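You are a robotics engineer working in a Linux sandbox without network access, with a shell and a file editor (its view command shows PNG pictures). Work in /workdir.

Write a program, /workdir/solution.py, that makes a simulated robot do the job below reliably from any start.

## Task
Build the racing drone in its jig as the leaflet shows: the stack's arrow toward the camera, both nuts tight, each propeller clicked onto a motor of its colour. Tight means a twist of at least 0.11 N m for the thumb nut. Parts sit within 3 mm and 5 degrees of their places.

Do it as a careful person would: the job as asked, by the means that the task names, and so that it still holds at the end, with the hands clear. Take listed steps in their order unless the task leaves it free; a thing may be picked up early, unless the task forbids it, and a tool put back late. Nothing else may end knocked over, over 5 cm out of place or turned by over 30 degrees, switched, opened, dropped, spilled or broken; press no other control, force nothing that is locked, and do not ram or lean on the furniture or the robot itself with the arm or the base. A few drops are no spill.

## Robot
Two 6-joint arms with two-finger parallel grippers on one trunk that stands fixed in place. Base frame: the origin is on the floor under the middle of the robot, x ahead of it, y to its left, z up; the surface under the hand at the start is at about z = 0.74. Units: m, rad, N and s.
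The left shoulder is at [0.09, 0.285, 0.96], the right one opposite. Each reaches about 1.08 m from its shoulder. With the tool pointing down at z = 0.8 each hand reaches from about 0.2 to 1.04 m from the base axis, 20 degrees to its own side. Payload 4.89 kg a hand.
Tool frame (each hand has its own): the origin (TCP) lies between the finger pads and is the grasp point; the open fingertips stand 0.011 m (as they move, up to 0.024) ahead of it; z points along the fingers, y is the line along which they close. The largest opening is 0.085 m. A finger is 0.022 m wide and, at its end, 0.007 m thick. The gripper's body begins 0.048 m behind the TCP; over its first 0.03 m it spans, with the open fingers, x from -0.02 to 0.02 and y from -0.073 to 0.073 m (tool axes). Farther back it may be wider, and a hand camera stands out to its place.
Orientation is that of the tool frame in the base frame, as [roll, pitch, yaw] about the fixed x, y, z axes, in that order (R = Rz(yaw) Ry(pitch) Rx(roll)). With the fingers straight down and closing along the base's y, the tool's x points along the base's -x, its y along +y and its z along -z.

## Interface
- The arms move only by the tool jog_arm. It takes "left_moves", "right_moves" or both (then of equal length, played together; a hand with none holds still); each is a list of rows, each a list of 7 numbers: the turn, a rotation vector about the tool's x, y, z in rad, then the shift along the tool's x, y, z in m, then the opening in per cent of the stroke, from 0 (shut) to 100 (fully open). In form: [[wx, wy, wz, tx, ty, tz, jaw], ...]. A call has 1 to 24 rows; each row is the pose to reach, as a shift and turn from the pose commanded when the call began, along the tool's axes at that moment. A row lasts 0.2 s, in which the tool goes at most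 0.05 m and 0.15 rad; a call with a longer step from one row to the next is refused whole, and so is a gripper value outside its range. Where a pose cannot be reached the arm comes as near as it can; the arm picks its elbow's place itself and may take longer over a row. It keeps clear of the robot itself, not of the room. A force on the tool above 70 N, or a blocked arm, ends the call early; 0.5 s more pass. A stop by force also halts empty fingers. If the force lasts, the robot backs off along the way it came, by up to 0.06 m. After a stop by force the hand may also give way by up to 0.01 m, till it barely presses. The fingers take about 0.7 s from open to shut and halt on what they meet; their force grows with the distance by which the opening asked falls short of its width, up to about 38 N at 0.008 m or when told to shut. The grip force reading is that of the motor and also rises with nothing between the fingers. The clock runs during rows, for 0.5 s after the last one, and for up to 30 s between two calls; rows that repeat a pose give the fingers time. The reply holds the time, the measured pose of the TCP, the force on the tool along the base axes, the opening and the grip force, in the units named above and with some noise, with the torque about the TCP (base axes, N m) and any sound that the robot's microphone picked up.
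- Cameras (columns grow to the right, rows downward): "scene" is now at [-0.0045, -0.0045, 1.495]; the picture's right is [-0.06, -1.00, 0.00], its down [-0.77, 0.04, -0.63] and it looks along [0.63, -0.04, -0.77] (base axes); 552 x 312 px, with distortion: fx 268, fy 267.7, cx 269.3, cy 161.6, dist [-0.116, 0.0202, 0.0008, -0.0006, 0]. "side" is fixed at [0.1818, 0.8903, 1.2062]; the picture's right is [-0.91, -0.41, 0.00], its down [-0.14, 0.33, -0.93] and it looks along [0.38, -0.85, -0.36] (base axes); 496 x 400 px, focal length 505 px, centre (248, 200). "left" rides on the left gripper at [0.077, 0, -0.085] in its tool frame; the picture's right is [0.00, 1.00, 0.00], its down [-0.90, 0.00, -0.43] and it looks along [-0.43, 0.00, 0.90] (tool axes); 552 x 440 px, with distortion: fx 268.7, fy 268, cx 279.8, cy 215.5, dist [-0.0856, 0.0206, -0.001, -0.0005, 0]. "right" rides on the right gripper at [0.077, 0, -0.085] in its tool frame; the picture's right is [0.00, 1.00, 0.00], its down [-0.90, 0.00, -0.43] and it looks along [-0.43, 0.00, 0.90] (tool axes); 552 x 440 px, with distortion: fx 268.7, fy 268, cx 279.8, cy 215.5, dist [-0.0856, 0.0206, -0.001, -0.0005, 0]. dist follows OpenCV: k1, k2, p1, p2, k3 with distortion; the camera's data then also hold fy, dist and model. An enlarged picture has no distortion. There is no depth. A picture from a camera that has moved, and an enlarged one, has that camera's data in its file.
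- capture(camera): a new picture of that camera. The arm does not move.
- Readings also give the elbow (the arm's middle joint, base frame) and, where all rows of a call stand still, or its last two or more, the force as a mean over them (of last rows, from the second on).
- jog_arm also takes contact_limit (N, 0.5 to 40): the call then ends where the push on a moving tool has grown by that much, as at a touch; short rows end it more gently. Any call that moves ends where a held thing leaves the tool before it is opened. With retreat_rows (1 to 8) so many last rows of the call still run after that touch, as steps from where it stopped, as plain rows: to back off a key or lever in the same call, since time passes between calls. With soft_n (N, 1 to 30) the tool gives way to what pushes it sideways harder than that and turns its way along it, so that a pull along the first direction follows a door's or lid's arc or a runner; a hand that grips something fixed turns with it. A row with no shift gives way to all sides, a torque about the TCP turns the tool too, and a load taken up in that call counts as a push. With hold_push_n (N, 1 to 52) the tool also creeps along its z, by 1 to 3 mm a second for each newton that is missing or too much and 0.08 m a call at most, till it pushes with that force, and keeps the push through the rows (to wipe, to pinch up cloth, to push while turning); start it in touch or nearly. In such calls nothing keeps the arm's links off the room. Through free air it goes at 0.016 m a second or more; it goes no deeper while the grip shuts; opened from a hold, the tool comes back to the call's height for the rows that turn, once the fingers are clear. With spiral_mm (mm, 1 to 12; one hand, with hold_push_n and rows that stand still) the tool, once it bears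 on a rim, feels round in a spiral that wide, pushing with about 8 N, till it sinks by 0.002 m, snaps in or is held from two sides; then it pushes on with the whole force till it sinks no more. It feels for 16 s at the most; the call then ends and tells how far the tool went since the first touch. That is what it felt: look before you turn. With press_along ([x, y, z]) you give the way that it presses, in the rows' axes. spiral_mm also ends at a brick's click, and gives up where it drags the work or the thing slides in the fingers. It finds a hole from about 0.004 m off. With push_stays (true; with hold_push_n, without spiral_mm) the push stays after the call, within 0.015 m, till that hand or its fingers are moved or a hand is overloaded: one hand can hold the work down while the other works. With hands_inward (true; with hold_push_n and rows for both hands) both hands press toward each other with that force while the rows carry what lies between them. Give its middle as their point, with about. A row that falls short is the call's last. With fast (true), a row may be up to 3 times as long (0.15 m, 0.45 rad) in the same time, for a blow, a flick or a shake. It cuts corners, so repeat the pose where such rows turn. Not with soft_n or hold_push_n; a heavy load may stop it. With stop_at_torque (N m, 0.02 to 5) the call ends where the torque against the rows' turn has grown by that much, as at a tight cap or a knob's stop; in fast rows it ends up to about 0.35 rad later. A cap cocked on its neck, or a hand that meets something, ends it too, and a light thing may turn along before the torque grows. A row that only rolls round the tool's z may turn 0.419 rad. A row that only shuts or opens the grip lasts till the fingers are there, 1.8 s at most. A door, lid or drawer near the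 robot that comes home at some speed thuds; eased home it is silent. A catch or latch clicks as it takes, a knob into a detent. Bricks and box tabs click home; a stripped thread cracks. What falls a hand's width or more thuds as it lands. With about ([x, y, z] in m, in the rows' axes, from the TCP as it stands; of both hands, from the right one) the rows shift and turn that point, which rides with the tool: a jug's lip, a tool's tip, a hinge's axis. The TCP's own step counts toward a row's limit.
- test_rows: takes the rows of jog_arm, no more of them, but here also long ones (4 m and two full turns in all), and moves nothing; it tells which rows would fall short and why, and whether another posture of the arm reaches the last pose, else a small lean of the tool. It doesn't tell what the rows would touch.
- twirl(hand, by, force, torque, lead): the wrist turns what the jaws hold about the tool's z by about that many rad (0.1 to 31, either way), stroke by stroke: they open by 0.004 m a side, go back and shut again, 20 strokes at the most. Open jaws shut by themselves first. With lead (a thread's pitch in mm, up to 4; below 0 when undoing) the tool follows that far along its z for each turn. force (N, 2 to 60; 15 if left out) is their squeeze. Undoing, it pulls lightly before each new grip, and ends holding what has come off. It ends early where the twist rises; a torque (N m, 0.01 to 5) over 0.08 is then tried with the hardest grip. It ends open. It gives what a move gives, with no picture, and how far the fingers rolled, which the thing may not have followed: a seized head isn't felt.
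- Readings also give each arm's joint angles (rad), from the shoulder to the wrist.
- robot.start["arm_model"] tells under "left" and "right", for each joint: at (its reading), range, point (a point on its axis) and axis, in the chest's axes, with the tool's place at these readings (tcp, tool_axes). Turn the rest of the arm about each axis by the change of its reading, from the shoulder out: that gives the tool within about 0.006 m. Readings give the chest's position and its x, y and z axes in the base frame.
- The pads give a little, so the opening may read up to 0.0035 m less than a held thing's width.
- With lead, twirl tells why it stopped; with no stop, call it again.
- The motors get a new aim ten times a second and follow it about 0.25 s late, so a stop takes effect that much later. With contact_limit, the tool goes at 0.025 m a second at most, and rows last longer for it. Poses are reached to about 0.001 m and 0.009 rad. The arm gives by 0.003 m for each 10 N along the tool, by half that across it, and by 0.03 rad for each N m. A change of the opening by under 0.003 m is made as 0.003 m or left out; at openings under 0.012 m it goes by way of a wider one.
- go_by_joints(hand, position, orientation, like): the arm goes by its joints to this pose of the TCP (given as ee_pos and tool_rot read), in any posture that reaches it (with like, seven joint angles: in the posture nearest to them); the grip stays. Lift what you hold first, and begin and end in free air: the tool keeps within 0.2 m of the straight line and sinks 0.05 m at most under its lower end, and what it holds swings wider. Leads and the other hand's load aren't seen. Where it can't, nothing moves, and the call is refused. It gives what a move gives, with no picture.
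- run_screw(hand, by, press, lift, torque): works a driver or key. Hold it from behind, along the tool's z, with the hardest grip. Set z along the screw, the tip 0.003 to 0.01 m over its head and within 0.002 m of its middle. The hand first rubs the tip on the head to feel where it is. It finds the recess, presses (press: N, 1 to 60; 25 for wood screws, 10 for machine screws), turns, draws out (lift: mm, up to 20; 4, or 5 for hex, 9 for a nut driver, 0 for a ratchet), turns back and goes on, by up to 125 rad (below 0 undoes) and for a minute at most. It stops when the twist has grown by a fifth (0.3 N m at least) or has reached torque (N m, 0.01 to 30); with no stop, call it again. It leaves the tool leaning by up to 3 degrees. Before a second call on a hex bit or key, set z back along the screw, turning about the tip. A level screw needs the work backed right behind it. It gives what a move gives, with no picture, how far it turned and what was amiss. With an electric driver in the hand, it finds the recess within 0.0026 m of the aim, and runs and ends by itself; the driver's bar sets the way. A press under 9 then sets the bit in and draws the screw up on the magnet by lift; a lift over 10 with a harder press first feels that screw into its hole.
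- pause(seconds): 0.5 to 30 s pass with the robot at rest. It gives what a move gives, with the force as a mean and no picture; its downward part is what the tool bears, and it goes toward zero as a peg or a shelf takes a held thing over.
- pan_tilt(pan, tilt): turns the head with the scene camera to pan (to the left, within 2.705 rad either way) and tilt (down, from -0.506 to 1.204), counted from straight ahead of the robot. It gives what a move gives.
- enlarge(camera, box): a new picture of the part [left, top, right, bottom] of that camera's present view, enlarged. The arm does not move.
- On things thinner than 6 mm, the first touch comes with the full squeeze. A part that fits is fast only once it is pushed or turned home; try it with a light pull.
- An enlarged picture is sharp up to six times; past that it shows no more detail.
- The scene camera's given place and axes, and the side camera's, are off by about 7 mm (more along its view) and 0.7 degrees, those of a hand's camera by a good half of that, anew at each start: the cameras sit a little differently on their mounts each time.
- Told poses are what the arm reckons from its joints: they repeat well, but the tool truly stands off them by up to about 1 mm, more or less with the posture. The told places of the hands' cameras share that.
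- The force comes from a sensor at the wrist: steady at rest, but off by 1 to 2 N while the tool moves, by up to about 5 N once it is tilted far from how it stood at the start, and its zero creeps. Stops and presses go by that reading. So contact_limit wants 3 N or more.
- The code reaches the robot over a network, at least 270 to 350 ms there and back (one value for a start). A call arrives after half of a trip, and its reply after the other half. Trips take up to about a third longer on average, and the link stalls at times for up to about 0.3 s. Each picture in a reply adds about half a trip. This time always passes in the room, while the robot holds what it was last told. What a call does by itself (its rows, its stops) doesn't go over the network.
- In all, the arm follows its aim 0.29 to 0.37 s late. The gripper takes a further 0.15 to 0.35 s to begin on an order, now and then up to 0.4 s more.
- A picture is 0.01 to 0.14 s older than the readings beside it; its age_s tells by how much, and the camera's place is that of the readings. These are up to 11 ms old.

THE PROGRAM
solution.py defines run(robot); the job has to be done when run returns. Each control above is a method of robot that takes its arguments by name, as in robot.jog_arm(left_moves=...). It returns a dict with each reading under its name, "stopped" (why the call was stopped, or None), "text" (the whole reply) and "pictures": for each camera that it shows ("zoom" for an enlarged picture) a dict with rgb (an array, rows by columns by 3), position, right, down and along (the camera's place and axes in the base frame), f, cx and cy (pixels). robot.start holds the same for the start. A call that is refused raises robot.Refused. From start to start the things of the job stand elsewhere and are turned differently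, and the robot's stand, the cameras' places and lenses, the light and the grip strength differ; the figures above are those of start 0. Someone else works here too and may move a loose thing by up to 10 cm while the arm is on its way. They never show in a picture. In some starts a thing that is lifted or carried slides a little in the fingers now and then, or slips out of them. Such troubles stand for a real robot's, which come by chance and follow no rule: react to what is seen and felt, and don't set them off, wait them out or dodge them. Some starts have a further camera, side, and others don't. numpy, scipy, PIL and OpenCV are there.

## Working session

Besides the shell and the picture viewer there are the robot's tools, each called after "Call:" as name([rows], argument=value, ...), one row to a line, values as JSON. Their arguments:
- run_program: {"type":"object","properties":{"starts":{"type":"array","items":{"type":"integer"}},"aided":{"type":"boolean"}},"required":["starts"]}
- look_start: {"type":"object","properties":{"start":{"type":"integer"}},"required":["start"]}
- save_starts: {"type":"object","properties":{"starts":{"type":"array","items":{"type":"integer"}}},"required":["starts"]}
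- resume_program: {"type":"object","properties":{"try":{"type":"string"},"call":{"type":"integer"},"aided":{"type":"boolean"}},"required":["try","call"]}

Start 0 reads:
t: 0.0
left_ee_pos: [0.5543, 0.3941, 1.0141]
left_tool_rot: [3.141, 0.001, -3.14]
left_ft_force: [0.0, 0.0, 0.0]
left_moment: [0.0, 0.0, 0.0]
left_opening: 0.0852
left_gripper_force: 0.1
left_joint angles: [-0.222, 0.014, 0.0, 1.892, 1.908, 1.571, -0.222]
left_elbow: [0.0669, 0.415, 1.3851]
right_ee_pos: [0.5553, -0.0758, 1.0348]
right_tool_rot: [3.14, 0.0, -3.14]
right_ft_force: [0.0, 0.0, 0.0]
right_moment: [0.0, 0.0, 0.0]
right_opening: 0.0852
right_gripper_force: 0.0
right_joint angles: [0.382, 0.257, 0.0, 1.559, 1.813, 1.569, 0.382]
right_elbow: [0.157, -0.3733, 1.3711]
chest position: [-0.0001, 0.0, 0.9599]
chest axes: [[1.0, 0.0004, 0.0], [-0.0004, 1.0, 0.0], [0.0, 0.0, 1.0]]
head pan, tilt: [-0.056, 0.883]
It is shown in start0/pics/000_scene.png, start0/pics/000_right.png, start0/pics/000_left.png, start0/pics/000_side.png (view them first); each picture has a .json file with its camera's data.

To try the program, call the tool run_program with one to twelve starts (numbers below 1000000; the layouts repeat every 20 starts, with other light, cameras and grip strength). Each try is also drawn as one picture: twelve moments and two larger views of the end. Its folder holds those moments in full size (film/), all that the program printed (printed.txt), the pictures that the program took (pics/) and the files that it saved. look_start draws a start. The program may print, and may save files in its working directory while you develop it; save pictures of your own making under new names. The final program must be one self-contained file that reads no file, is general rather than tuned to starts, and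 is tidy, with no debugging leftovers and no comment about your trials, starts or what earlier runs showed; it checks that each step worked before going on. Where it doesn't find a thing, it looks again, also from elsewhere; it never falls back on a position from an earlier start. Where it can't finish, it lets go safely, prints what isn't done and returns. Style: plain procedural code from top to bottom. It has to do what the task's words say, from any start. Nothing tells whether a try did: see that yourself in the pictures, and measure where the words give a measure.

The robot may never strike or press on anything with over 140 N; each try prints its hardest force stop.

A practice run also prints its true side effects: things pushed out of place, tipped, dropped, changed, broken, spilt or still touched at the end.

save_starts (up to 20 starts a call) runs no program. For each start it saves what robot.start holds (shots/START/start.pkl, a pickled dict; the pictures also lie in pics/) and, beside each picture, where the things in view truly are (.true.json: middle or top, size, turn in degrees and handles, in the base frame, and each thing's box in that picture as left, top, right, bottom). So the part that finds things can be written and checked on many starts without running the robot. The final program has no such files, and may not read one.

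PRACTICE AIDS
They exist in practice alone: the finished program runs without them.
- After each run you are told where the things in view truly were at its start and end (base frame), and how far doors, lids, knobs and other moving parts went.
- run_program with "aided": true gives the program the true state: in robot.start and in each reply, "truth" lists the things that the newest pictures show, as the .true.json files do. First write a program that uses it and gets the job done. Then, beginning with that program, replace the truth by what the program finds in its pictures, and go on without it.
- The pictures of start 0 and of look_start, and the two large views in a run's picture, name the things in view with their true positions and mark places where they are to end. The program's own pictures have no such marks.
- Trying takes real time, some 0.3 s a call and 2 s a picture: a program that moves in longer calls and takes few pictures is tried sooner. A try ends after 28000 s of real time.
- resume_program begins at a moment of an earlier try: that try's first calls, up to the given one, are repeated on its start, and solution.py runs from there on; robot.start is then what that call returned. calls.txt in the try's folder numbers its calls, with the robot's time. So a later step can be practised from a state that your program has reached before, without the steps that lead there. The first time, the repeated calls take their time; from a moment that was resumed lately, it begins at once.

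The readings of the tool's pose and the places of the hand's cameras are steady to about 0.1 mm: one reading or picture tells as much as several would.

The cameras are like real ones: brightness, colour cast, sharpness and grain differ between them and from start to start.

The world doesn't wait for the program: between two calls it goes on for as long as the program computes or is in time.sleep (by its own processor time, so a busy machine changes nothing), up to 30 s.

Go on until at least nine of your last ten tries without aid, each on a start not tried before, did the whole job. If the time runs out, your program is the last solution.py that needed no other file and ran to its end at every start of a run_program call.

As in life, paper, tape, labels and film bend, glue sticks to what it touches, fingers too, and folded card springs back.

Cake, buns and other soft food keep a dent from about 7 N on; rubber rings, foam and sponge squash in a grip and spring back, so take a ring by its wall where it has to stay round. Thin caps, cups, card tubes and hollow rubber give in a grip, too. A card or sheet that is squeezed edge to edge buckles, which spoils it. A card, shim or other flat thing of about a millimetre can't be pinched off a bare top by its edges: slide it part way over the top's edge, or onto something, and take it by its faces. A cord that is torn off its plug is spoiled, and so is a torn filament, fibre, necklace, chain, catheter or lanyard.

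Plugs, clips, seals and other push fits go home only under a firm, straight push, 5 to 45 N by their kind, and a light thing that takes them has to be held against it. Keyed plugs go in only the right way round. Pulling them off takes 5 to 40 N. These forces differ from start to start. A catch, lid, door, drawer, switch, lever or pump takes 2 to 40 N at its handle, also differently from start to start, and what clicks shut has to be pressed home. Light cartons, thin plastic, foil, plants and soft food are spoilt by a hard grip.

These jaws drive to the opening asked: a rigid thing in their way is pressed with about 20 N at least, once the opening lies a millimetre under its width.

```bash
cd /workdir; ls -laR . | head -100; cat start0/pics/*.json
```

```text
.:
total 16
drwxr-xr-x  4 agent agent 4096 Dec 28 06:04 .
drwxr-xr-x 22 root  root  4096 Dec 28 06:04 ..
drwxr-xr-x  2 agent agent 4096 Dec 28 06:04 pics
drwxr-xr-x  3 agent agent 4096 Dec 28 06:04 start0

./pics:
total 8
drwxr-xr-x 2 agent agent 4096 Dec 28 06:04 .
drwxr-xr-x 4 agent agent 4096 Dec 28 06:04 ..

./start0:
total 12
drwxr-xr-x 3 agent agent 4096 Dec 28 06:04 .
drwxr-xr-x 4 agent agent 4096 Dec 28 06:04 ..
drwxr-xr-x 2 agent agent 4096 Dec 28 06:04 pics

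./start0/pics:
total 1244
drwxr-xr-x 2 agent agent   4096 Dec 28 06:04 .
drwxr-xr-x 3 agent agent   4096 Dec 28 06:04 ..
-rw-r--r-- 1 agent agent    273 Jan  1  1970 000_left.json
-rw-r--r-- 1 agent agent 307259 Jan  1  1970 000_left.png
-rw-r--r-- 1 agent agent    274 Jan  1  1970 000_right.json
-rw-r--r-- 1 agent agent 324397 Jan  1  1970 000_right.png
-rw-r--r-- 1 agent agent    278 Jan  1  1970 000_scene.json
-rw-r--r-- 1 agent agent 274608 Jan  1  1970 000_scene.png
-rw-r--r-- 1 agent agent    199 Jan  1  1970 000_side.json
-rw-r--r-- 1 agent agent 328307 Jan  1  1970 000_side.png
{"position": [0.4777, 0.3938, 1.0988], "right": [-0.0007, 1.0, 0.0006], "down": [0.9022, 0.0004, 0.4314], "along": [0.4314, 0.0008, -0.9022], "f": 268.7, "cx": 279.8, "cy": 215.5, "fy": 268.0, "dist": [-0.0856, 0.0206, -0.001, -0.0005, 0], "model": "radial", "age_s": 0.05}{"position": [0.4784, -0.0761, 1.1198], "right": [-0.001, 1.0, 0.0018], "down": [0.9029, 0.0001, 0.4298], "along": [0.4298, 0.0021, -0.9029], "f": 268.7, "cx": 279.8, "cy": 215.5, "fy": 268.0, "dist": [-0.0856, 0.0206, -0.001, -0.0005, 0], "model": "radial", "age_s": 0.023}{"position": [-0.0045, -0.0045, 1.495], "right": [-0.0558, -0.9984, 0.0], "down": [-0.7714, 0.0431, -0.6349], "along": [0.6339, -0.0354, -0.7726], "f": 268.0, "cx": 269.3, "cy": 161.6, "fy": 267.7, "dist": [-0.116, 0.0202, 0.0008, -0.0006, 0], "model": "radial", "age_s": 0.054}{"position": [0.1818, 0.8903, 1.2062], "right": [-0.9141, -0.4055, 0.0], "down": [-0.1447, 0.3262, -0.9342], "along": [0.3789, -0.8539, -0.3568], "f": 504.9, "cx": 248.0, "cy": 200.0, "age_s": 0.083}
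```

View /workdir/start0/pics/000_scene.png

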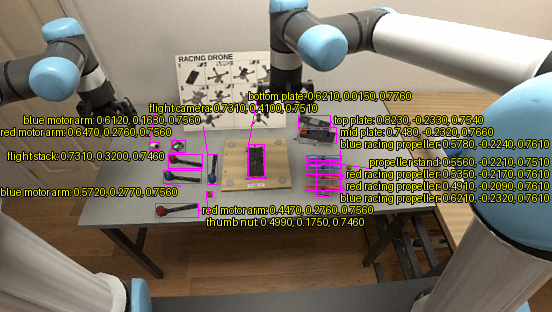

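View /workdir/start0/pics/000_right.png

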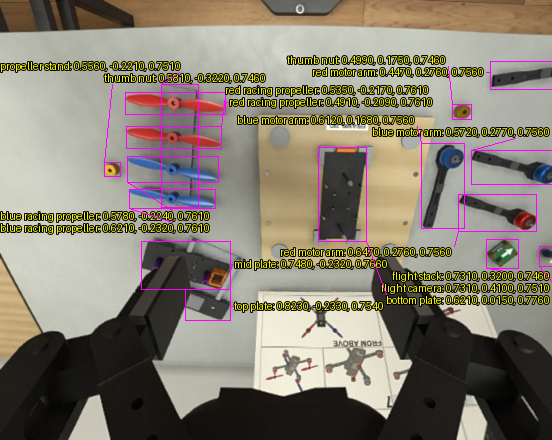

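View /workdir/start0/pics/000_left.png

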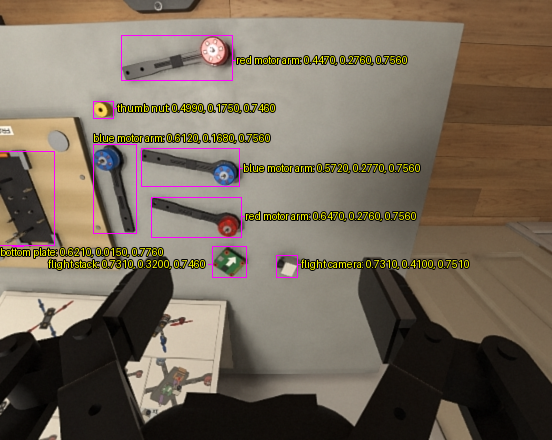

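View /workdir/start0/pics/000_side.png

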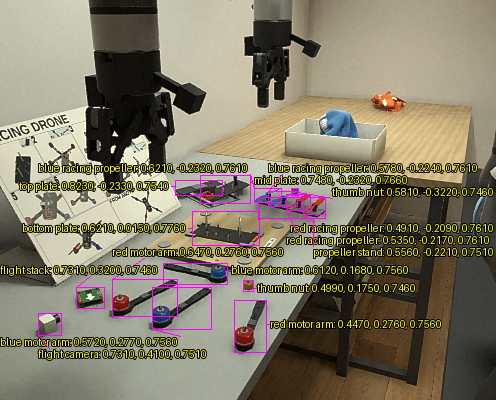

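Call:
save_starts(starts=[0,1,2,3,4,5,6,7,8,9,10,11,12,13,14,15,16,17,18,19])

```text
shots/0: start.pkl, pics/000_scene.true.json, pics/000_right.true.json, pics/000_left.true.json, pics/000_side.true.json
shots/1: start.pkl, pics/000_scene.true.json, pics/000_right.true.json, pics/000_left.true.json, pics/000_side.true.json
shots/2: start.pkl, pics/000_scene.true.json, pics/000_right.true.json, pics/000_left.true.json, pics/000_side.true.json
shots/3: start.pkl, pics/000_scene.true.json, pics/000_right.true.json, pics/000_left.true.json, pics/000_side.true.json
shots/4: start.pkl, pics/000_scene.true.json, pics/000_right.true.json, pics/000_left.true.json, pics/000_side.true.json
shots/5: start.pkl, pics/000_scene.true.json, pics/000_right.true.json, pics/000_left.true.json, pics/000_side.true.json
shots/6: start.pkl, pics/000_scene.true.json, pics/000_right.true.json, pics/000_left.true.json, pics/000_side.true.json
shots/7: start.pkl, pics/000_scene.true.json, pics/000_right.true.json, pics/000_left.true.json, pics/000_side.true.json
shots/8: start.pkl, pics/000_scene.true.json, pics/000_right.true.json, pics/000_left.true.json, pics/000_side.true.json
shots/9: start.pkl, pics/000_scene.true.json, pics/000_right.true.json, pics/000_left.true.json, pics/000_side.true.json
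shots/10: start.pkl, pics/000_scene.true.json, pics/000_right.true.json, pics/000_left.true.json, pics/000_side.true.json
shots/11: start.pkl, pics/000_scene.true.json, pics/000_right.true.json, pics/000_left.true.json, pics/000_side.true.json
shots/12: start.pkl, pics/000_scene.true.json, pics/000_right.true.json, pics/000_left.true.json, pics/000_side.true.json
shots/13: start.pkl, pics/000_scene.true.json, pics/000_right.true.json, pics/000_left.true.json, pics/000_side.true.json
shots/14: start.pkl, pics/000_scene.true.json, pics/000_right.true.json, pics/000_left.true.json, pics/000_side.true.json
shots/15: start.pkl, pics/000_scene.true.json, pics/000_right.true.json, pics/000_left.true.json, pics/000_side.true.json
shots/16: start.pkl, pics/000_scene.true.json, pics/000_right.true.json, pics/000_left.true.json, pics/000_side.true.json
shots/17: start.pkl, pics/000_scene.true.json, pics/000_right.true.json, pics/000_left.true.json, pics/000_side.true.json
shots/18: start.pkl, pics/000_scene.true.json, pics/000_right.true.json, pics/000_left.true.json, pics/000_side.true.json
shots/19: start.pkl, pics/000_scene.true.json, pics/000_right.true.json, pics/000_left.true.json, pics/000_side.true.json
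```

```bash
cd /workdir; nproc; free -g; python3 -c "import numpy, scipy, cv2, PIL; print(numpy.__version__, scipy.__version__, cv2.__version__, PIL.__version__)"; python3 --version; pip list 2>/dev/null | head -50
```

```text
2
               total        used        free      shared  buff/cache   available
Mem:               3           0           3           0           0           3
Swap:              0           0           0
2.3.5 1.16.1 4.12.0 12.3.0
Python 3.13.15
```

```bash
cd /workdir; ls -R shots/0; cat shots/0/pics/000_scene.true.json; python3 -c "
import pickle
s=pickle.load(open('shots/0/start.pkl','rb'))
for k,v in s.items():
    if k=='pictures':
        for c,p in v.items(): print(c,{a:(b.shape if a=='rgb' else b) for a,b in p.items()})
    else: print(k,repr(v))
"
```

```text
shots/0:
pics
start.pkl

shots/0/pics:
000_left.json
000_left.png
000_left.true.json
000_right.json
000_right.png
000_right.true.json
000_scene.json
000_scene.png
000_scene.true.json
000_side.json
000_side.png
000_side.true.json
{"time_s": 0.0, "things": [{"name": "red motor arm", "centre": [0.447, 0.276, 0.756], "size": [0.132, 0.029, 0.033], "yaw": 100.0, "tilt": 0, "foot_top_z": [0.74, 0.773], "box": [155, 203, 198, 217]}, {"name": "blue motor arm", "centre": [0.572, 0.277, 0.756], "size": [0.132, 0.029, 0.033], "yaw": 79.0, "tilt": 0, "foot_top_z": [0.74, 0.773], "box": [163, 170, 201, 183]}, {"name": "red motor arm", "centre": [0.647, 0.276, 0.756], "size": [0.132, 0.029, 0.033], "yaw": 74.0, "tilt": 0, "foot_top_z": [0.74, 0.773], "box": [168, 154, 202, 168]}, {"name": "blue motor arm", "centre": [0.612, 0.168, 0.756], "size": [0.132, 0.029, 0.033], "yaw": 179.0, "tilt": 0, "foot_top_z": [0.74, 0.773], "box": [207, 154, 217, 184]}, {"name": "mid plate", "centre": [0.748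, -0.232, 0.766], "size": [0.058, 0.138, 0.029], "yaw": 155.0, "tilt": 7, "foot_top_z": [0.743, 0.79], "box": [299, 127, 336, 143]}, {"name": "top plate", "centre": [0.823, -0.233, 0.754], "size": [0.044, 0.132, 0.005], "yaw": 152.0, "tilt": 0, "foot_top_z": [0.752, 0.757], "box": [298, 115, 330, 129]}, {"name": "flight stack", "centre": [0.731, 0.32, 0.746], "size": [0.039, 0.039, 0.012], "yaw": -130.0, "tilt": 0, "foot_top_z": [0.74, 0.751], "box": [171, 140, 185, 152]}, {"name": "flight camera", "centre": [0.731, 0.41, 0.751], "size": [0.022, 0.028, 0.022], "yaw": -21.0, "tilt": 0, "foot_top_z": [0.74, 0.762], "box": [149, 142, 159, 150]}, {"name": "red racing propeller", "centre": [0.491, -0.209, 0.761], "size": [0.127, 0.015, 0.01], "yaw": 84.0, "tilt": 0, "foot_top_z": [0.756, 0.766], "box": [305, 185, 343, 190]}, {"name": "blue racing propeller", "centre": [0.578, -0.224, 0.761], "size": [0.127, 0.015, 0.01], "yaw": 77.0, "tilt": 0, "foot_top_z": [0.756, 0.766], "box": [306, 164, 341, 169]}, {"name": "red racing propeller", "centre": [0.535, -0.217, 0.761], "size": [0.127, 0.015, 0.01], "yaw": 82.0, "tilt": 0, "foot_top_z": [0.756, 0.766], "box": [305, 174, 342, 179]}, {"name": "blue racing propeller", "centre": [0.621, -0.232, 0.761], "size": [0.127, 0.015, 0.01], "yaw": 80.0, "tilt": 0, "foot_top_z": [0.756, 0.766], "box": [306, 155, 341, 160]}, {"name": "thumb nut", "centre": [0.499, 0.175, 0.746], "size": [0.018, 0.018, 0.012], "yaw": -96.0, "tilt": 0, "foot_top_z": [0.74, 0.752], "box": [206, 191, 212, 197]}, {"name": "thumb nut", "centre": [0.581, -0.322, 0.746], "size": [0.018, 0.018, 0.012], "yaw": -139.0, "tilt": 0, "foot_top_z": [0.74, 0.752]}, {"name": "bottom plate", "centre": [0.621, 0.015, 0.776], "size": [0.058, 0.143, 0.049], "yaw": -90.0, "tilt":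 0, "foot_top_z": [0.752, 0.801], "box": [248, 144, 264, 178]}, {"name": "propeller stand", "centre": [0.556, -0.221, 0.751], "size": [0.044, 0.17, 0.022], "yaw": -100.0, "tilt": 0, "foot_top_z": [0.74, 0.762], "box": [316, 157, 329, 196]}]}stopped None
text 't: 0.0\nleft_ee_pos: [0.5543, 0.3941, 1.0141]\nleft_tool_rot: [3.141, 0.001, -3.14]\nleft_ft_force: [0.0, 0.0, 0.0]\nleft_moment: [0.0, 0.0, 0.0]\nleft_opening: 0.0852\nleft_gripper_force: 0.1\nleft_joint angles: [-0.222, 0.014, 0.0, 1.892, 1.908, 1.571, -0.222]\nleft_elbow: [0.0669, 0.415, 1.3851]\nright_ee_pos: [0.5553, -0.0758, 1.0348]\nright_tool_rot: [3.14, 0.0, -3.14]\nright_ft_force: [0.0, 0.0, 0.0]\nright_moment: [0.0, 0.0, 0.0]\nright_opening: 0.0852\nright_gripper_force: 0.0\nright_joint angles: [0.382, 0.257, 0.0, 1.559, 1.813, 1.569, 0.382]\nright_elbow: [0.157, -0.3733, 1.3711]\nchest position: [-0.0001, 0.0, 0.9599]\nchest axes: [[1.0, 0.0004, 0.0], [-0.0004, 1.0, 0.0], [0.0, 0.0, 1.0]]\nhead pan, tilt: [-0.056, 0.883]'
t 0.0
left_ee_pos [0.5543, 0.3941, 1.0141]
left_tool_rot [3.141, 0.001, -3.14]
left_ft_force [0.0, 0.0, 0.0]
left_moment [0.0, 0.0, 0.0]
left_opening 0.0852
left_gripper_force 0.1
left_joint angles [-0.222, 0.014, 0.0, 1.892, 1.908, 1.571, -0.222]
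left_elbow [0.0669, 0.415, 1.3851]
right_ee_pos [0.5553, -0.0758, 1.0348]
right_tool_rot [3.14, 0.0, -3.14]
right_ft_force [0.0, 0.0, 0.0]
right_moment [0.0, 0.0, 0.0]
right_opening 0.0852
right_gripper_force 0.0
right_joint angles [0.382, 0.257, 0.0, 1.559, 1.813, 1.569, 0.382]
right_elbow [0.157, -0.3733, 1.3711]
chest position [-0.0001, 0.0, 0.9599]
chest axes [[1.0, 0.0004, 0.0], [-0.0004, 1.0, 0.0], [0.0, 0.0, 1.0]]
head pan, tilt [-0.056, 0.883]
scene {'position': array([-0.0045, -0.0045,  1.495 ]), 'right': array([-0.0558, -0.9984,  0.    ]), 'down': array([-0.7714,  0.0431, -0.6349]), 'along': array([ 0.6339, -0.0354, -0.7726]), 'f': 268.0, 'cx': 269.3, 'cy': 161.6, 'fy': 267.7, 'dist': array([-0.116 ,  0.0202,  0.0008, -0.0006,  0.    ]), 'model': 'radial', 'age_s': 0.054, 'rgb': (312, 552, 3)}
right {'position': array([ 0.4784, -0.0761,  1.1198]), 'right': array([-0.001 ,  1.    ,  0.0018]), 'down': array([9.029e-01, 1.000e-04, 4.298e-01]), 'along': array([ 0.4298,  0.0021, -0.9029]), 'f': 268.7, 'cx': 279.8, 'cy': 215.5, 'fy': 268.0, 'dist': array([-0.0856,  0.0206, -0.001 , -0.0005,  0.    ]), 'model': 'radial', 'age_s': 0.023, 'rgb': (440, 552, 3)}
left {'position': array([0.4777, 0.3938, 1.0988]), 'right': array([-7.e-04,  1.e+00,  6.e-04]), 'down': array([9.022e-01, 4.000e-04, 4.314e-01]), 'along': array([ 4.314e-01,  8.000e-04, -9.022e-01]), 'f': 268.7, 'cx': 279.8, 'cy': 215.5, 'fy': 268.0, 'dist': array([-0.0856,  0.0206, -0.001 , -0.0005,  0.    ]), 'model': 'radial', 'age_s': 0.05, 'rgb': (440, 552, 3)}
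side {'position': array([0.1818, 0.8903, 1.2062]), 'right': array([-0.9141, -0.4055,  0.    ]), 'down': array([-0.1447,  0.3262, -0.9342]), 'along': array([ 0.3789, -0.8539, -0.3568]), 'f': 504.9, 'cx': 248.0, 'cy': 200.0, 'age_s': 0.083, 'rgb': (400, 496, 3)}
arm_model {'left': {'at': [-0.22166, 0.01431, 0.0, 1.89176, 1.90712, 1.5701, -0.22078], 'range': [[-2.96706, 2.96706], [-1.65806, 1.95477], [0.0, 0.0], [0.03491, 2.86234], [-1.15192, 4.76475], [-2.96706, 2.96706], [-3.05433, 3.05433]], 'point': [[0.06, 0.42, 0.0], [0.0903, 0.2854, 0.0], [0.0903, 0.2854, 0.0], [0.0675, 0.4145, 0.425], [0.4286, 0.4959, 0.296], [0.4565, 0.372, 0.296], [0.5542, 0.394, 0.1961]], 'axis': [[0.0, 0.0, -1.0], [-0.2199, 0.9755, 0.0], [0.0, 0.0, 0.0], [-0.2199, 0.9755, 0.0], [0.2199, -0.9755, 0.0], [0.9755, 0.2199, 0.001], [-0.0011, 0.0005, 1.0]], 'slides': [False, False, False, False, False, False, False], 'tcp': [0.5544, 0.3939, 0.054], 'tool_axes': [[-1.0, -0.0009, -0.0011], [-0.0009, 1.0, -0.0005], [0.0011, -0.0005, -1.0]]}, 'right': {'at': [0.3824, 0.25569, 0.0, 1.55806, 1.8134, 1.56957, 0.38153], 'range': [[-2.96706, 2.96706], [-1.65806, 1.95477], [0.0, 0.0], [0.03491, 2.86234], [-1.15192, 4.76475], [-2.96706, 2.96706], [-3.05433, 3.05433]], 'point': [[0.06, -0.42, 0.0], [0.0085, -0.292, 0.0], [0.0085, -0.292, 0.0], [0.1571, -0.3734, 0.4112], [0.5101, -0.2314, 0.3169], [0.4627, -0.1136, 0.3169], [0.5554, -0.0762, 0.2169]], 'axis': [[0.0, 0.0, 1.0], [-0.3732, 0.9278, 0.0], [0.0, 0.0, 0.0], [-0.3732, 0.9278, 0.0], [0.3732, -0.9278, 0.0], [-0.9278, -0.3732, 0.0003], [-0.0007, 0.001, -1.0]], 'slides': [False, False, False, False, False, False, False], 'tcp': [0.5553, -0.076, 0.0748], 'tool_axes': [[-1.0, -0.001, 0.0007], [-0.001, 1.0, 0.001], [-0.0007, 0.001, -1.0]]}}
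```

```bash
cd /workdir; cat > /tmp/mont.py <<'E'
import pickle, numpy as np, cv2
from PIL import Image
for part,(a,b) in enumerate([(0,8),(8,16),(16,20)]):
    rows=[]
    ims=[]
    for i in range(a,b):
        s=pickle.load(open(f'shots/{i}/start.pkl','rb'))
        im=s['pictures']['scene']['rgb'].copy()
        im=cv2.resize(im[40:250,100:420],None,fx=2,fy=2,interpolation=cv2.INTER_CUBIC)
        cv2.putText(im,str(i)+(' side' if 'side' in s['pictures'] else ''),(5,20),0,0.7,(255,255,0),2)
        ims.append(im)
    rows=[np.hstack(ims[k:k+2]) for k in range(0,len(ims),2)]
    Image.fromarray(np.vstack(rows)).save(f'/tmp/m{part}.png')
E
python3 /tmp/mont.py; python3 - <<'E'
import json,pickle,numpy as np
for i in range(20):
    s=pickle.load(open(f'/workdir/shots/{i}/start.pkl','rb'))
    T={}
    t=json.load(open(f'/workdir/shots/{i}/pics/000_scene.true.json'))['things']
    print(i,s['left_ee_pos'],s['right_ee_pos'],s['head pan, tilt'],s['chest position'])
    print('   ','; '.join(f"{''.join(w[0] for w in x['name'].split())} {x['centre'][0]:.2f},{x['centre'][1]:.2f},{x['centre'][2]:.3f} {x['yaw']:.0f}" + (f" t{x['tilt']}" if x['tilt'] else '') for x in t))
E
```

```text
0 [0.5543, 0.3941, 1.0141] [0.5553, -0.0758, 1.0348] [-0.056, 0.883] [-0.0001, 0.0, 0.9599]
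    rma 0.45,0.28,0.756 100; bma 0.57,0.28,0.756 79; rma 0.65,0.28,0.756 74; bma 0.61,0.17,0.756 179; mp 0.75,-0.23,0.766 155 t7; tp 0.82,-0.23,0.754 152; fs 0.73,0.32,0.746 -130; fc 0.73,0.41,0.751 -21; rrp 0.49,-0.21,0.761 84; brp 0.58,-0.22,0.761 77; rrp 0.54,-0.22,0.761 82; brp 0.62,-0.23,0.761 80; tn 0.50,0.17,0.746 -96; tn 0.58,-0.32,0.746 -139; bp 0.62,0.01,0.776 -90; ps 0.56,-0.22,0.751 -100
1 [0.5441, 0.4158, 1.028] [0.6273, -0.1268, 1.0097] [0.019, 1.014] [-0.0001, -0.0001, 0.96]
    rma 0.37,0.29,0.756 -101; bma 0.62,0.46,0.756 -97; rma 0.62,0.34,0.756 -177; bma 0.54,0.23,0.756 111; mp 0.55,-0.17,0.766 3; tp 0.63,-0.26,0.754 175; fs 0.49,0.37,0.746 62; fc 0.40,0.18,0.751 134; rrp 0.30,-0.22,0.761 108; brp 0.39,-0.20,0.761 101; rrp 0.34,-0.21,0.761 106; brp 0.43,-0.19,0.761 104; tn 0.29,-0.02,0.746 -80; tn 0.29,0.30,0.746 -103; rdl 0.74,0.06,0.873 -90; pr 0.59,-0.26,0.746 -95
2 [0.5411, 0.1456, 1.0379] [0.6652, -0.39, 1.0074] [-0.227, 0.949] [0.0, 0.0001, 0.96]
    rma 0.65,0.12,0.756 -159; bma 0.45,0.19,0.756 -66; rma 0.60,0.03,0.756 -155; bma 0.74,0.25,0.756 -90; mp 0.61,-0.25,0.766 -119; tp 0.71,-0.40,0.754 174; fs 0.64,0.24,0.746 -40; fc 0.57,0.28,0.751 -28; rrp 0.41,-0.37,0.761 75; brp 0.49,-0.40,0.761 68; rrp 0.45,-0.39,0.761 73; brp 0.53,-0.42,0.761 71; tn 0.59,-0.30,0.746 13; tn 0.73,-0.09,0.746 -107; pr 0.67,-0.39,0.746 -96; ps 0.47,-0.40,0.751 -109
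3 [0.6162, 0.1933, 0.9965] [0.5915, -0.363, 1.0812] [-0.038, 0.911] [0.0, -0.0001, 0.9601]
    rma 0.78,0.32,0.756 -130; bma 0.38,0.15,0.756 96; rma 0.64,0.16,0.756 74; bma 0.51,0.12,0.756 -10; mp 0.67,-0.36,0.766 171; tp 0.75,-0.38,0.754 171; fs 0.72,0.07,0.746 -72; fc 0.55,0.32,0.751 -39; rrp 0.44,-0.34,0.761 95; brp 0.53,-0.34,0.761 88; rrp 0.48,-0.34,0.761 93; brp 0.57,-0.34,0.761 91; tn 0.41,-0.44,0.746 -48; tn 0.51,-0.44,0.746 139; ps 0.50,-0.34,0.751 -89; rdl 0.86,-0.01,0.873 -89
4 [0.6596, 0.4053, 1.0108] [0.537, -0.1619, 0.988] [0.101, 0.934] [0.0, -0.0001, 0.9601]
    rma 0.47,0.21,0.756 -101; bma 0.54,0.38,0.756 -104; rma 0.60,0.18,0.756 -38; bma 0.74,0.35,0.756 -179; mp 0.63,-0.29,0.766 151; tp 0.70,-0.34,0.754 151; fs 0.41,0.37,0.746 13; fc 0.35,0.09,0.751 -179; rrp 0.37,-0.26,0.761 76; brp 0.45,-0.28,0.761 69; rrp 0.41,-0.27,0.761 74; brp 0.49,-0.30,0.761 72; tn 0.34,-0.03,0.746 -55; tn 0.53,-0.36,0.746 144; bp 0.52,-0.04,0.776 -90; ps 0.43,-0.28,0.751 -108
5 [0.6228, 0.3308, 0.9925] [0.5404, -0.1517, 1.0902] [-0.127, 1.018] [-0.0, 0.0, 0.9599]
    rma 0.54,0.30,0.756 162; bma 0.39,0.15,0.756 90; rma 0.35,0.32,0.756 -167; bma 0.45,0.16,0.756 96; mp 0.58,-0.37,0.766 -180; tp 0.66,-0.37,0.754 -180; fs 0.32,0.16,0.746 -90; fc 0.55,0.15,0.751 -93; rrp 0.35,-0.41,0.761 109; brp 0.43,-0.39,0.761 102; rrp 0.39,-0.40,0.761 107; brp 0.47,-0.38,0.761 105; tn 0.47,0.06,0.746 -59; tn 0.57,-0.26,0.746 85; rdl 0.71,-0.04,0.873 -91; bp 0.47,-0.09,0.776 -90
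6 [0.609, 0.1477, 1.011] [0.6619, -0.357, 1.0503] [-0.059, 0.981] [-0.0, 0.0001, 0.96]
    rma 0.34,0.15,0.756 74; bma 0.40,0.38,0.756 -143; rma 0.71,0.34,0.756 -118; bma 0.47,0.20,0.756 -50; mp 0.61,-0.36,0.766 42; tp 0.68,-0.30,0.754 -152; fs 0.36,0.01,0.746 -131; fc 0.59,0.12,0.751 -59; rrp 0.37,-0.30,0.761 94; brp 0.46,-0.30,0.761 87; rrp 0.41,-0.30,0.761 92; brp 0.50,-0.30,0.761 90; tn 0.51,-0.20,0.746 -50; tn 0.66,0.09,0.746 -21; pr 0.64,-0.32,0.746 -62; rdl 0.82,-0.00,0.873 -90
7 [0.6496, 0.371, 1.0448] [0.5254, -0.1961, 1.0925] [0.038, 0.984] [-0.0, -0.0001, 0.9599]
    rma 0.65,0.31,0.756 -17; bma 0.36,0.33,0.756 171; rma 0.50,0.19,0.756 70; bma 0.32,0.21,0.756 -105; mp 0.59,-0.35,0.766 -2 t10; tp 0.70,-0.31,0.754 175; fs 0.59,0.23,0.746 -90; fc 0.41,0.25,0.751 89; rrp 0.33,-0.29,0.761 87; brp 0.42,-0.31,0.761 80; rrp 0.37,-0.30,0.761 85; brp 0.46,-0.31,0.761 83; tn 0.31,-0.07,0.746 46; tn 0.31,-0.11,0.746 4; bp 0.47,-0.04,0.776 -90; ps 0.39,-0.30,0.751 -97
8 [0.5859, 0.2554, 0.9997] [0.6529, -0.3048, 1.0469] [-0.124, 0.97] [0.0, -0.0001, 0.96]
    rma 0.39,0.07,0.756 49; bma 0.49,0.33,0.756 -42; rma 0.58,0.14,0.756 83; bma 0.51,0.15,0.756 94; mp 0.66,-0.09,0.763 -8 t13; tp 0.68,-0.35,0.754 178; fs 0.66,0.32,0.746 130; fc 0.67,0.06,0.751 12; rrp 0.36,-0.31,0.761 79; brp 0.45,-0.33,0.761 72; rrp 0.40,-0.32,0.761 77; brp 0.49,-0.34,0.761 75; tn 0.35,-0.19,0.746 -38; tn 0.44,-0.46,0.746 -142; pr 0.63,-0.35,0.746 -92; ps 0.42,-0.32,0.751 -105
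9 [0.6286, 0.3901, 1.0155] [0.553, -0.0917, 1.0434] [-0.11, 0.993] [-0.0001, -0.0003, 0.96]
    rma 0.60,0.33,0.756 -175; bma 0.49,0.11,0.756 171; rma 0.63,0.22,0.756 -38; bma 0.46,0.25,0.756 -6; mp 0.55,-0.38,0.766 179; tp 0.64,-0.38,0.754 179; fs 0.62,0.07,0.746 -13; fc 0.33,0.14,0.751 -130; rrp 0.30,-0.28,0.761 97; brp 0.39,-0.27,0.761 90; rrp 0.34,-0.28,0.761 95; brp 0.43,-0.27,0.761 93; tn 0.34,0.21,0.746 -20; tn 0.38,0.14,0.746 -151; bp 0.47,-0.09,0.776 -90; rdl 0.77,-0.09,0.873 -90
10 [0.551, 0.1029, 1.0687] [0.5891, -0.4001, 1.0476] [-0.07, 0.923] [0.0001, 0.0001, 0.9601]
    rma 0.53,0.09,0.756 171; bma 0.46,0.23,0.756 48; rma 0.76,0.27,0.756 -106; bma 0.50,0.03,0.756 0; mp 0.58,-0.27,0.764 -75 t13; tp 0.71,-0.39,0.754 -177; fs 0.65,0.11,0.746 -124; fc 0.67,0.04,0.751 -176; rrp 0.42,-0.39,0.761 94; brp 0.51,-0.39,0.761 87; rrp 0.47,-0.39,0.761 92; brp 0.55,-0.39,0.761 90; tn 0.39,-0.18,0.746 29; tn 0.39,-0.30,0.746 11; pr 0.67,-0.39,0.746 -87; ps 0.49,-0.39,0.751 -90
11 [0.6084, 0.4089, 1.0083] [0.5563, -0.069, 1.0129] [0.124, 0.915] [0.0002, -0.0001, 0.96]
    rma 0.40,0.26,0.756 112; bma 0.69,0.34,0.756 -16; rma 0.64,0.26,0.756 10; bma 0.58,0.45,0.756 -98; mp 0.68,-0.25,0.766 168; tp 0.77,-0.27,0.754 168; fs 0.52,0.29,0.746 85; fc 0.72,0.17,0.751 12; rrp 0.47,-0.24,0.761 71; brp 0.55,-0.28,0.761 64; rrp 0.51,-0.26,0.761 69; brp 0.59,-0.30,0.761 67; tn 0.56,0.18,0.746 -112; tn 0.39,-0.20,0.746 -111; bp 0.57,0.01,0.776 -90; ps 0.53,-0.27,0.751 -113
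12 [0.54, 0.2644, 1.0474] [0.6271, -0.2446, 1.0386] [-0.14, 0.995] [0.0, -0.0, 0.96]
    rma 0.34,0.06,0.756 80; bma 0.36,0.26,0.756 -64; rma 0.53,0.13,0.756 87; bma 0.64,0.25,0.756 -158; mp 0.52,-0.32,0.763 -173 t7; tp 0.64,-0.36,0.754 -160; fs 0.61,0.13,0.746 -49; fc 0.61,0.06,0.751 -119; rrp 0.32,-0.35,0.761 125; brp 0.39,-0.31,0.761 118; rrp 0.35,-0.33,0.761 123; brp 0.43,-0.28,0.761 121; tn 0.41,0.12,0.746 171; tn 0.35,0.16,0.746 -134; rdl 0.77,-0.06,0.873 -90; pr 0.59,-0.37,0.746 -70
13 [0.5527, 0.0919, 1.0802] [0.5023, -0.4486, 0.9863] [-0.243, 1.044] [-0.0001, -0.0001, 0.96]
    rma 0.27,0.09,0.756 98; bma 0.33,0.23,0.756 22; rma 0.45,0.08,0.756 -92; bma 0.35,0.09,0.756 107; mp 0.26,-0.16,0.761 -150 t7; tp 0.59,-0.41,0.754 -160; fs 0.51,0.07,0.746 -27; fc 0.58,0.16,0.751 -40; rrp 0.28,-0.42,0.761 72; brp 0.36,-0.45,0.761 65; rrp 0.32,-0.43,0.761 70; brp 0.40,-0.47,0.761 68; tn 0.48,-0.30,0.746 -48; tn 0.24,-0.30,0.746 143; pr 0.55,-0.43,0.746 -70; ps 0.34,-0.44,0.751 -112
14 [0.6671, 0.1786, 0.995] [0.5475, -0.2584, 1.042] [-0.195, 0.993] [-0.0001, 0.0, 0.9599]
    rma 0.32,0.04,0.756 27; bma 0.36,0.23,0.756 84; rma 0.53,0.16,0.756 83; bma 0.43,0.13,0.756 -93; mp 0.63,-0.38,0.765 -8 t8; tp 0.72,-0.34,0.754 169; fs 0.55,0.30,0.746 -14; fc 0.46,0.28,0.751 -31; rrp 0.30,-0.28,0.761 78; brp 0.38,-0.30,0.761 71; rrp 0.34,-0.29,0.761 76; brp 0.43,-0.31,0.761 74; tn 0.30,-0.38,0.746 -103; tn 0.57,0.06,0.746 112; rdl 0.76,-0.04,0.873 -91; pr 0.68,-0.33,0.746 -101
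15 [0.6382, 0.4738, 1.0638] [0.5603, -0.0034, 1.0331] [0.031, 0.929] [0.0001, -0.0, 0.9599]
    rma 0.39,0.27,0.756 1; bma 0.65,0.20,0.756 103; rma 0.74,0.38,0.756 -172; bma 0.40,0.20,0.756 25; mp 0.75,-0.28,0.754 -171; tp 0.66,-0.28,0.754 -171; fs 0.62,0.34,0.746 -179; fc 0.58,0.19,0.751 -118; rrp 0.37,-0.12,0.761 61; brp 0.45,-0.17,0.761 54; rrp 0.41,-0.14,0.761 59; brp 0.48,-0.19,0.761 57; tn 0.55,0.26,0.746 42; tn 0.53,0.20,0.746 28; bp 0.52,0.01,0.776 -90; rdl 0.81,0.05,0.873 -91
16 [0.6201, 0.4492, 1.042] [0.553, -0.0916, 1.0006] [0.101, 0.929] [0.0001, 0.0002, 0.9601]
    rma 0.45,0.15,0.756 34; bma 0.47,0.39,0.756 -83; rma 0.60,0.23,0.756 -180; bma 0.63,0.38,0.756 -69; mp 0.69,-0.27,0.766 -151; tp 0.77,-0.23,0.754 -151; fs 0.54,0.35,0.746 100; fc 0.41,0.31,0.751 109; rrp 0.42,-0.26,0.761 85; brp 0.50,-0.28,0.761 78; rrp 0.46,-0.27,0.761 83; brp 0.55,-0.29,0.761 81; tn 0.59,-0.15,0.746 -19; tn 0.37,0.25,0.746 -136; bp 0.57,0.01,0.776 -90; ps 0.48,-0.28,0.751 -99
17 [0.5175, 0.4931, 1.0679] [0.554, -0.0855, 1.0844] [0.141, 0.97] [-0.0001, -0.0, 0.9601]
    rma 0.32,0.03,0.756 105; bma 0.36,0.28,0.756 111; rma 0.67,0.36,0.756 -162; bma 0.49,0.45,0.756 180; mp 0.56,-0.25,0.766 -174; tp 0.64,-0.24,0.754 -174; fs 0.45,0.20,0.746 -91; fc 0.48,0.27,0.751 93; rrp 0.29,-0.19,0.761 99; brp 0.38,-0.18,0.761 92; rrp 0.34,-0.18,0.761 97; brp 0.42,-0.18,0.761 95; tn 0.36,0.18,0.746 -13; tn 0.53,-0.14,0.746 8; bp 0.47,0.01,0.776 -90; rdl 0.76,0.06,0.873 -89
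18 [0.6413, 0.3271, 1.015] [0.674, -0.2648, 0.9936] [-0.028, 0.981] [-0.0001, -0.0, 0.96]
    rma 0.36,0.25,0.756 -74; bma 0.44,0.24,0.756 92; rma 0.62,0.26,0.756 -85; bma 0.39,0.10,0.756 25; mp 0.61,-0.36,0.766 -3; tp 0.69,-0.32,0.754 -173; fs 0.52,0.12,0.746 -72; fc 0.56,0.32,0.751 -128; rrp 0.39,-0.37,0.761 117; brp 0.47,-0.33,0.761 110; rrp 0.43,-0.35,0.761 115; brp 0.51,-0.32,0.761 113; tn 0.35,-0.02,0.746 76; tn 0.63,0.11,0.746 -12; pr 0.64,-0.33,0.746 -83; ps 0.45,-0.34,0.751 -67
19 [0.6413, 0.3255, 1.0542] [0.5304, -0.1811, 1.0338] [0.056, 1.037] [0.0001, -0.0002, 0.96]
    rma 0.25,0.25,0.756 72; bma 0.53,0.39,0.756 27; rma 0.36,0.32,0.756 -104; bma 0.46,0.27,0.756 72; mp 0.56,-0.19,0.766 154; tp 0.64,-0.23,0.754 154; fs 0.25,0.09,0.746 -33; fc 0.33,0.22,0.751 -30; rrp 0.32,-0.30,0.761 130; brp 0.39,-0.25,0.761 123; rrp 0.35,-0.27,0.761 128; brp 0.43,-0.22,0.761 126; tn 0.44,-0.12,0.746 50; tn 0.44,0.16,0.746 39; pr 0.59,-0.21,0.746 -116; rdl 0.70,0.12,0.873 -93
```

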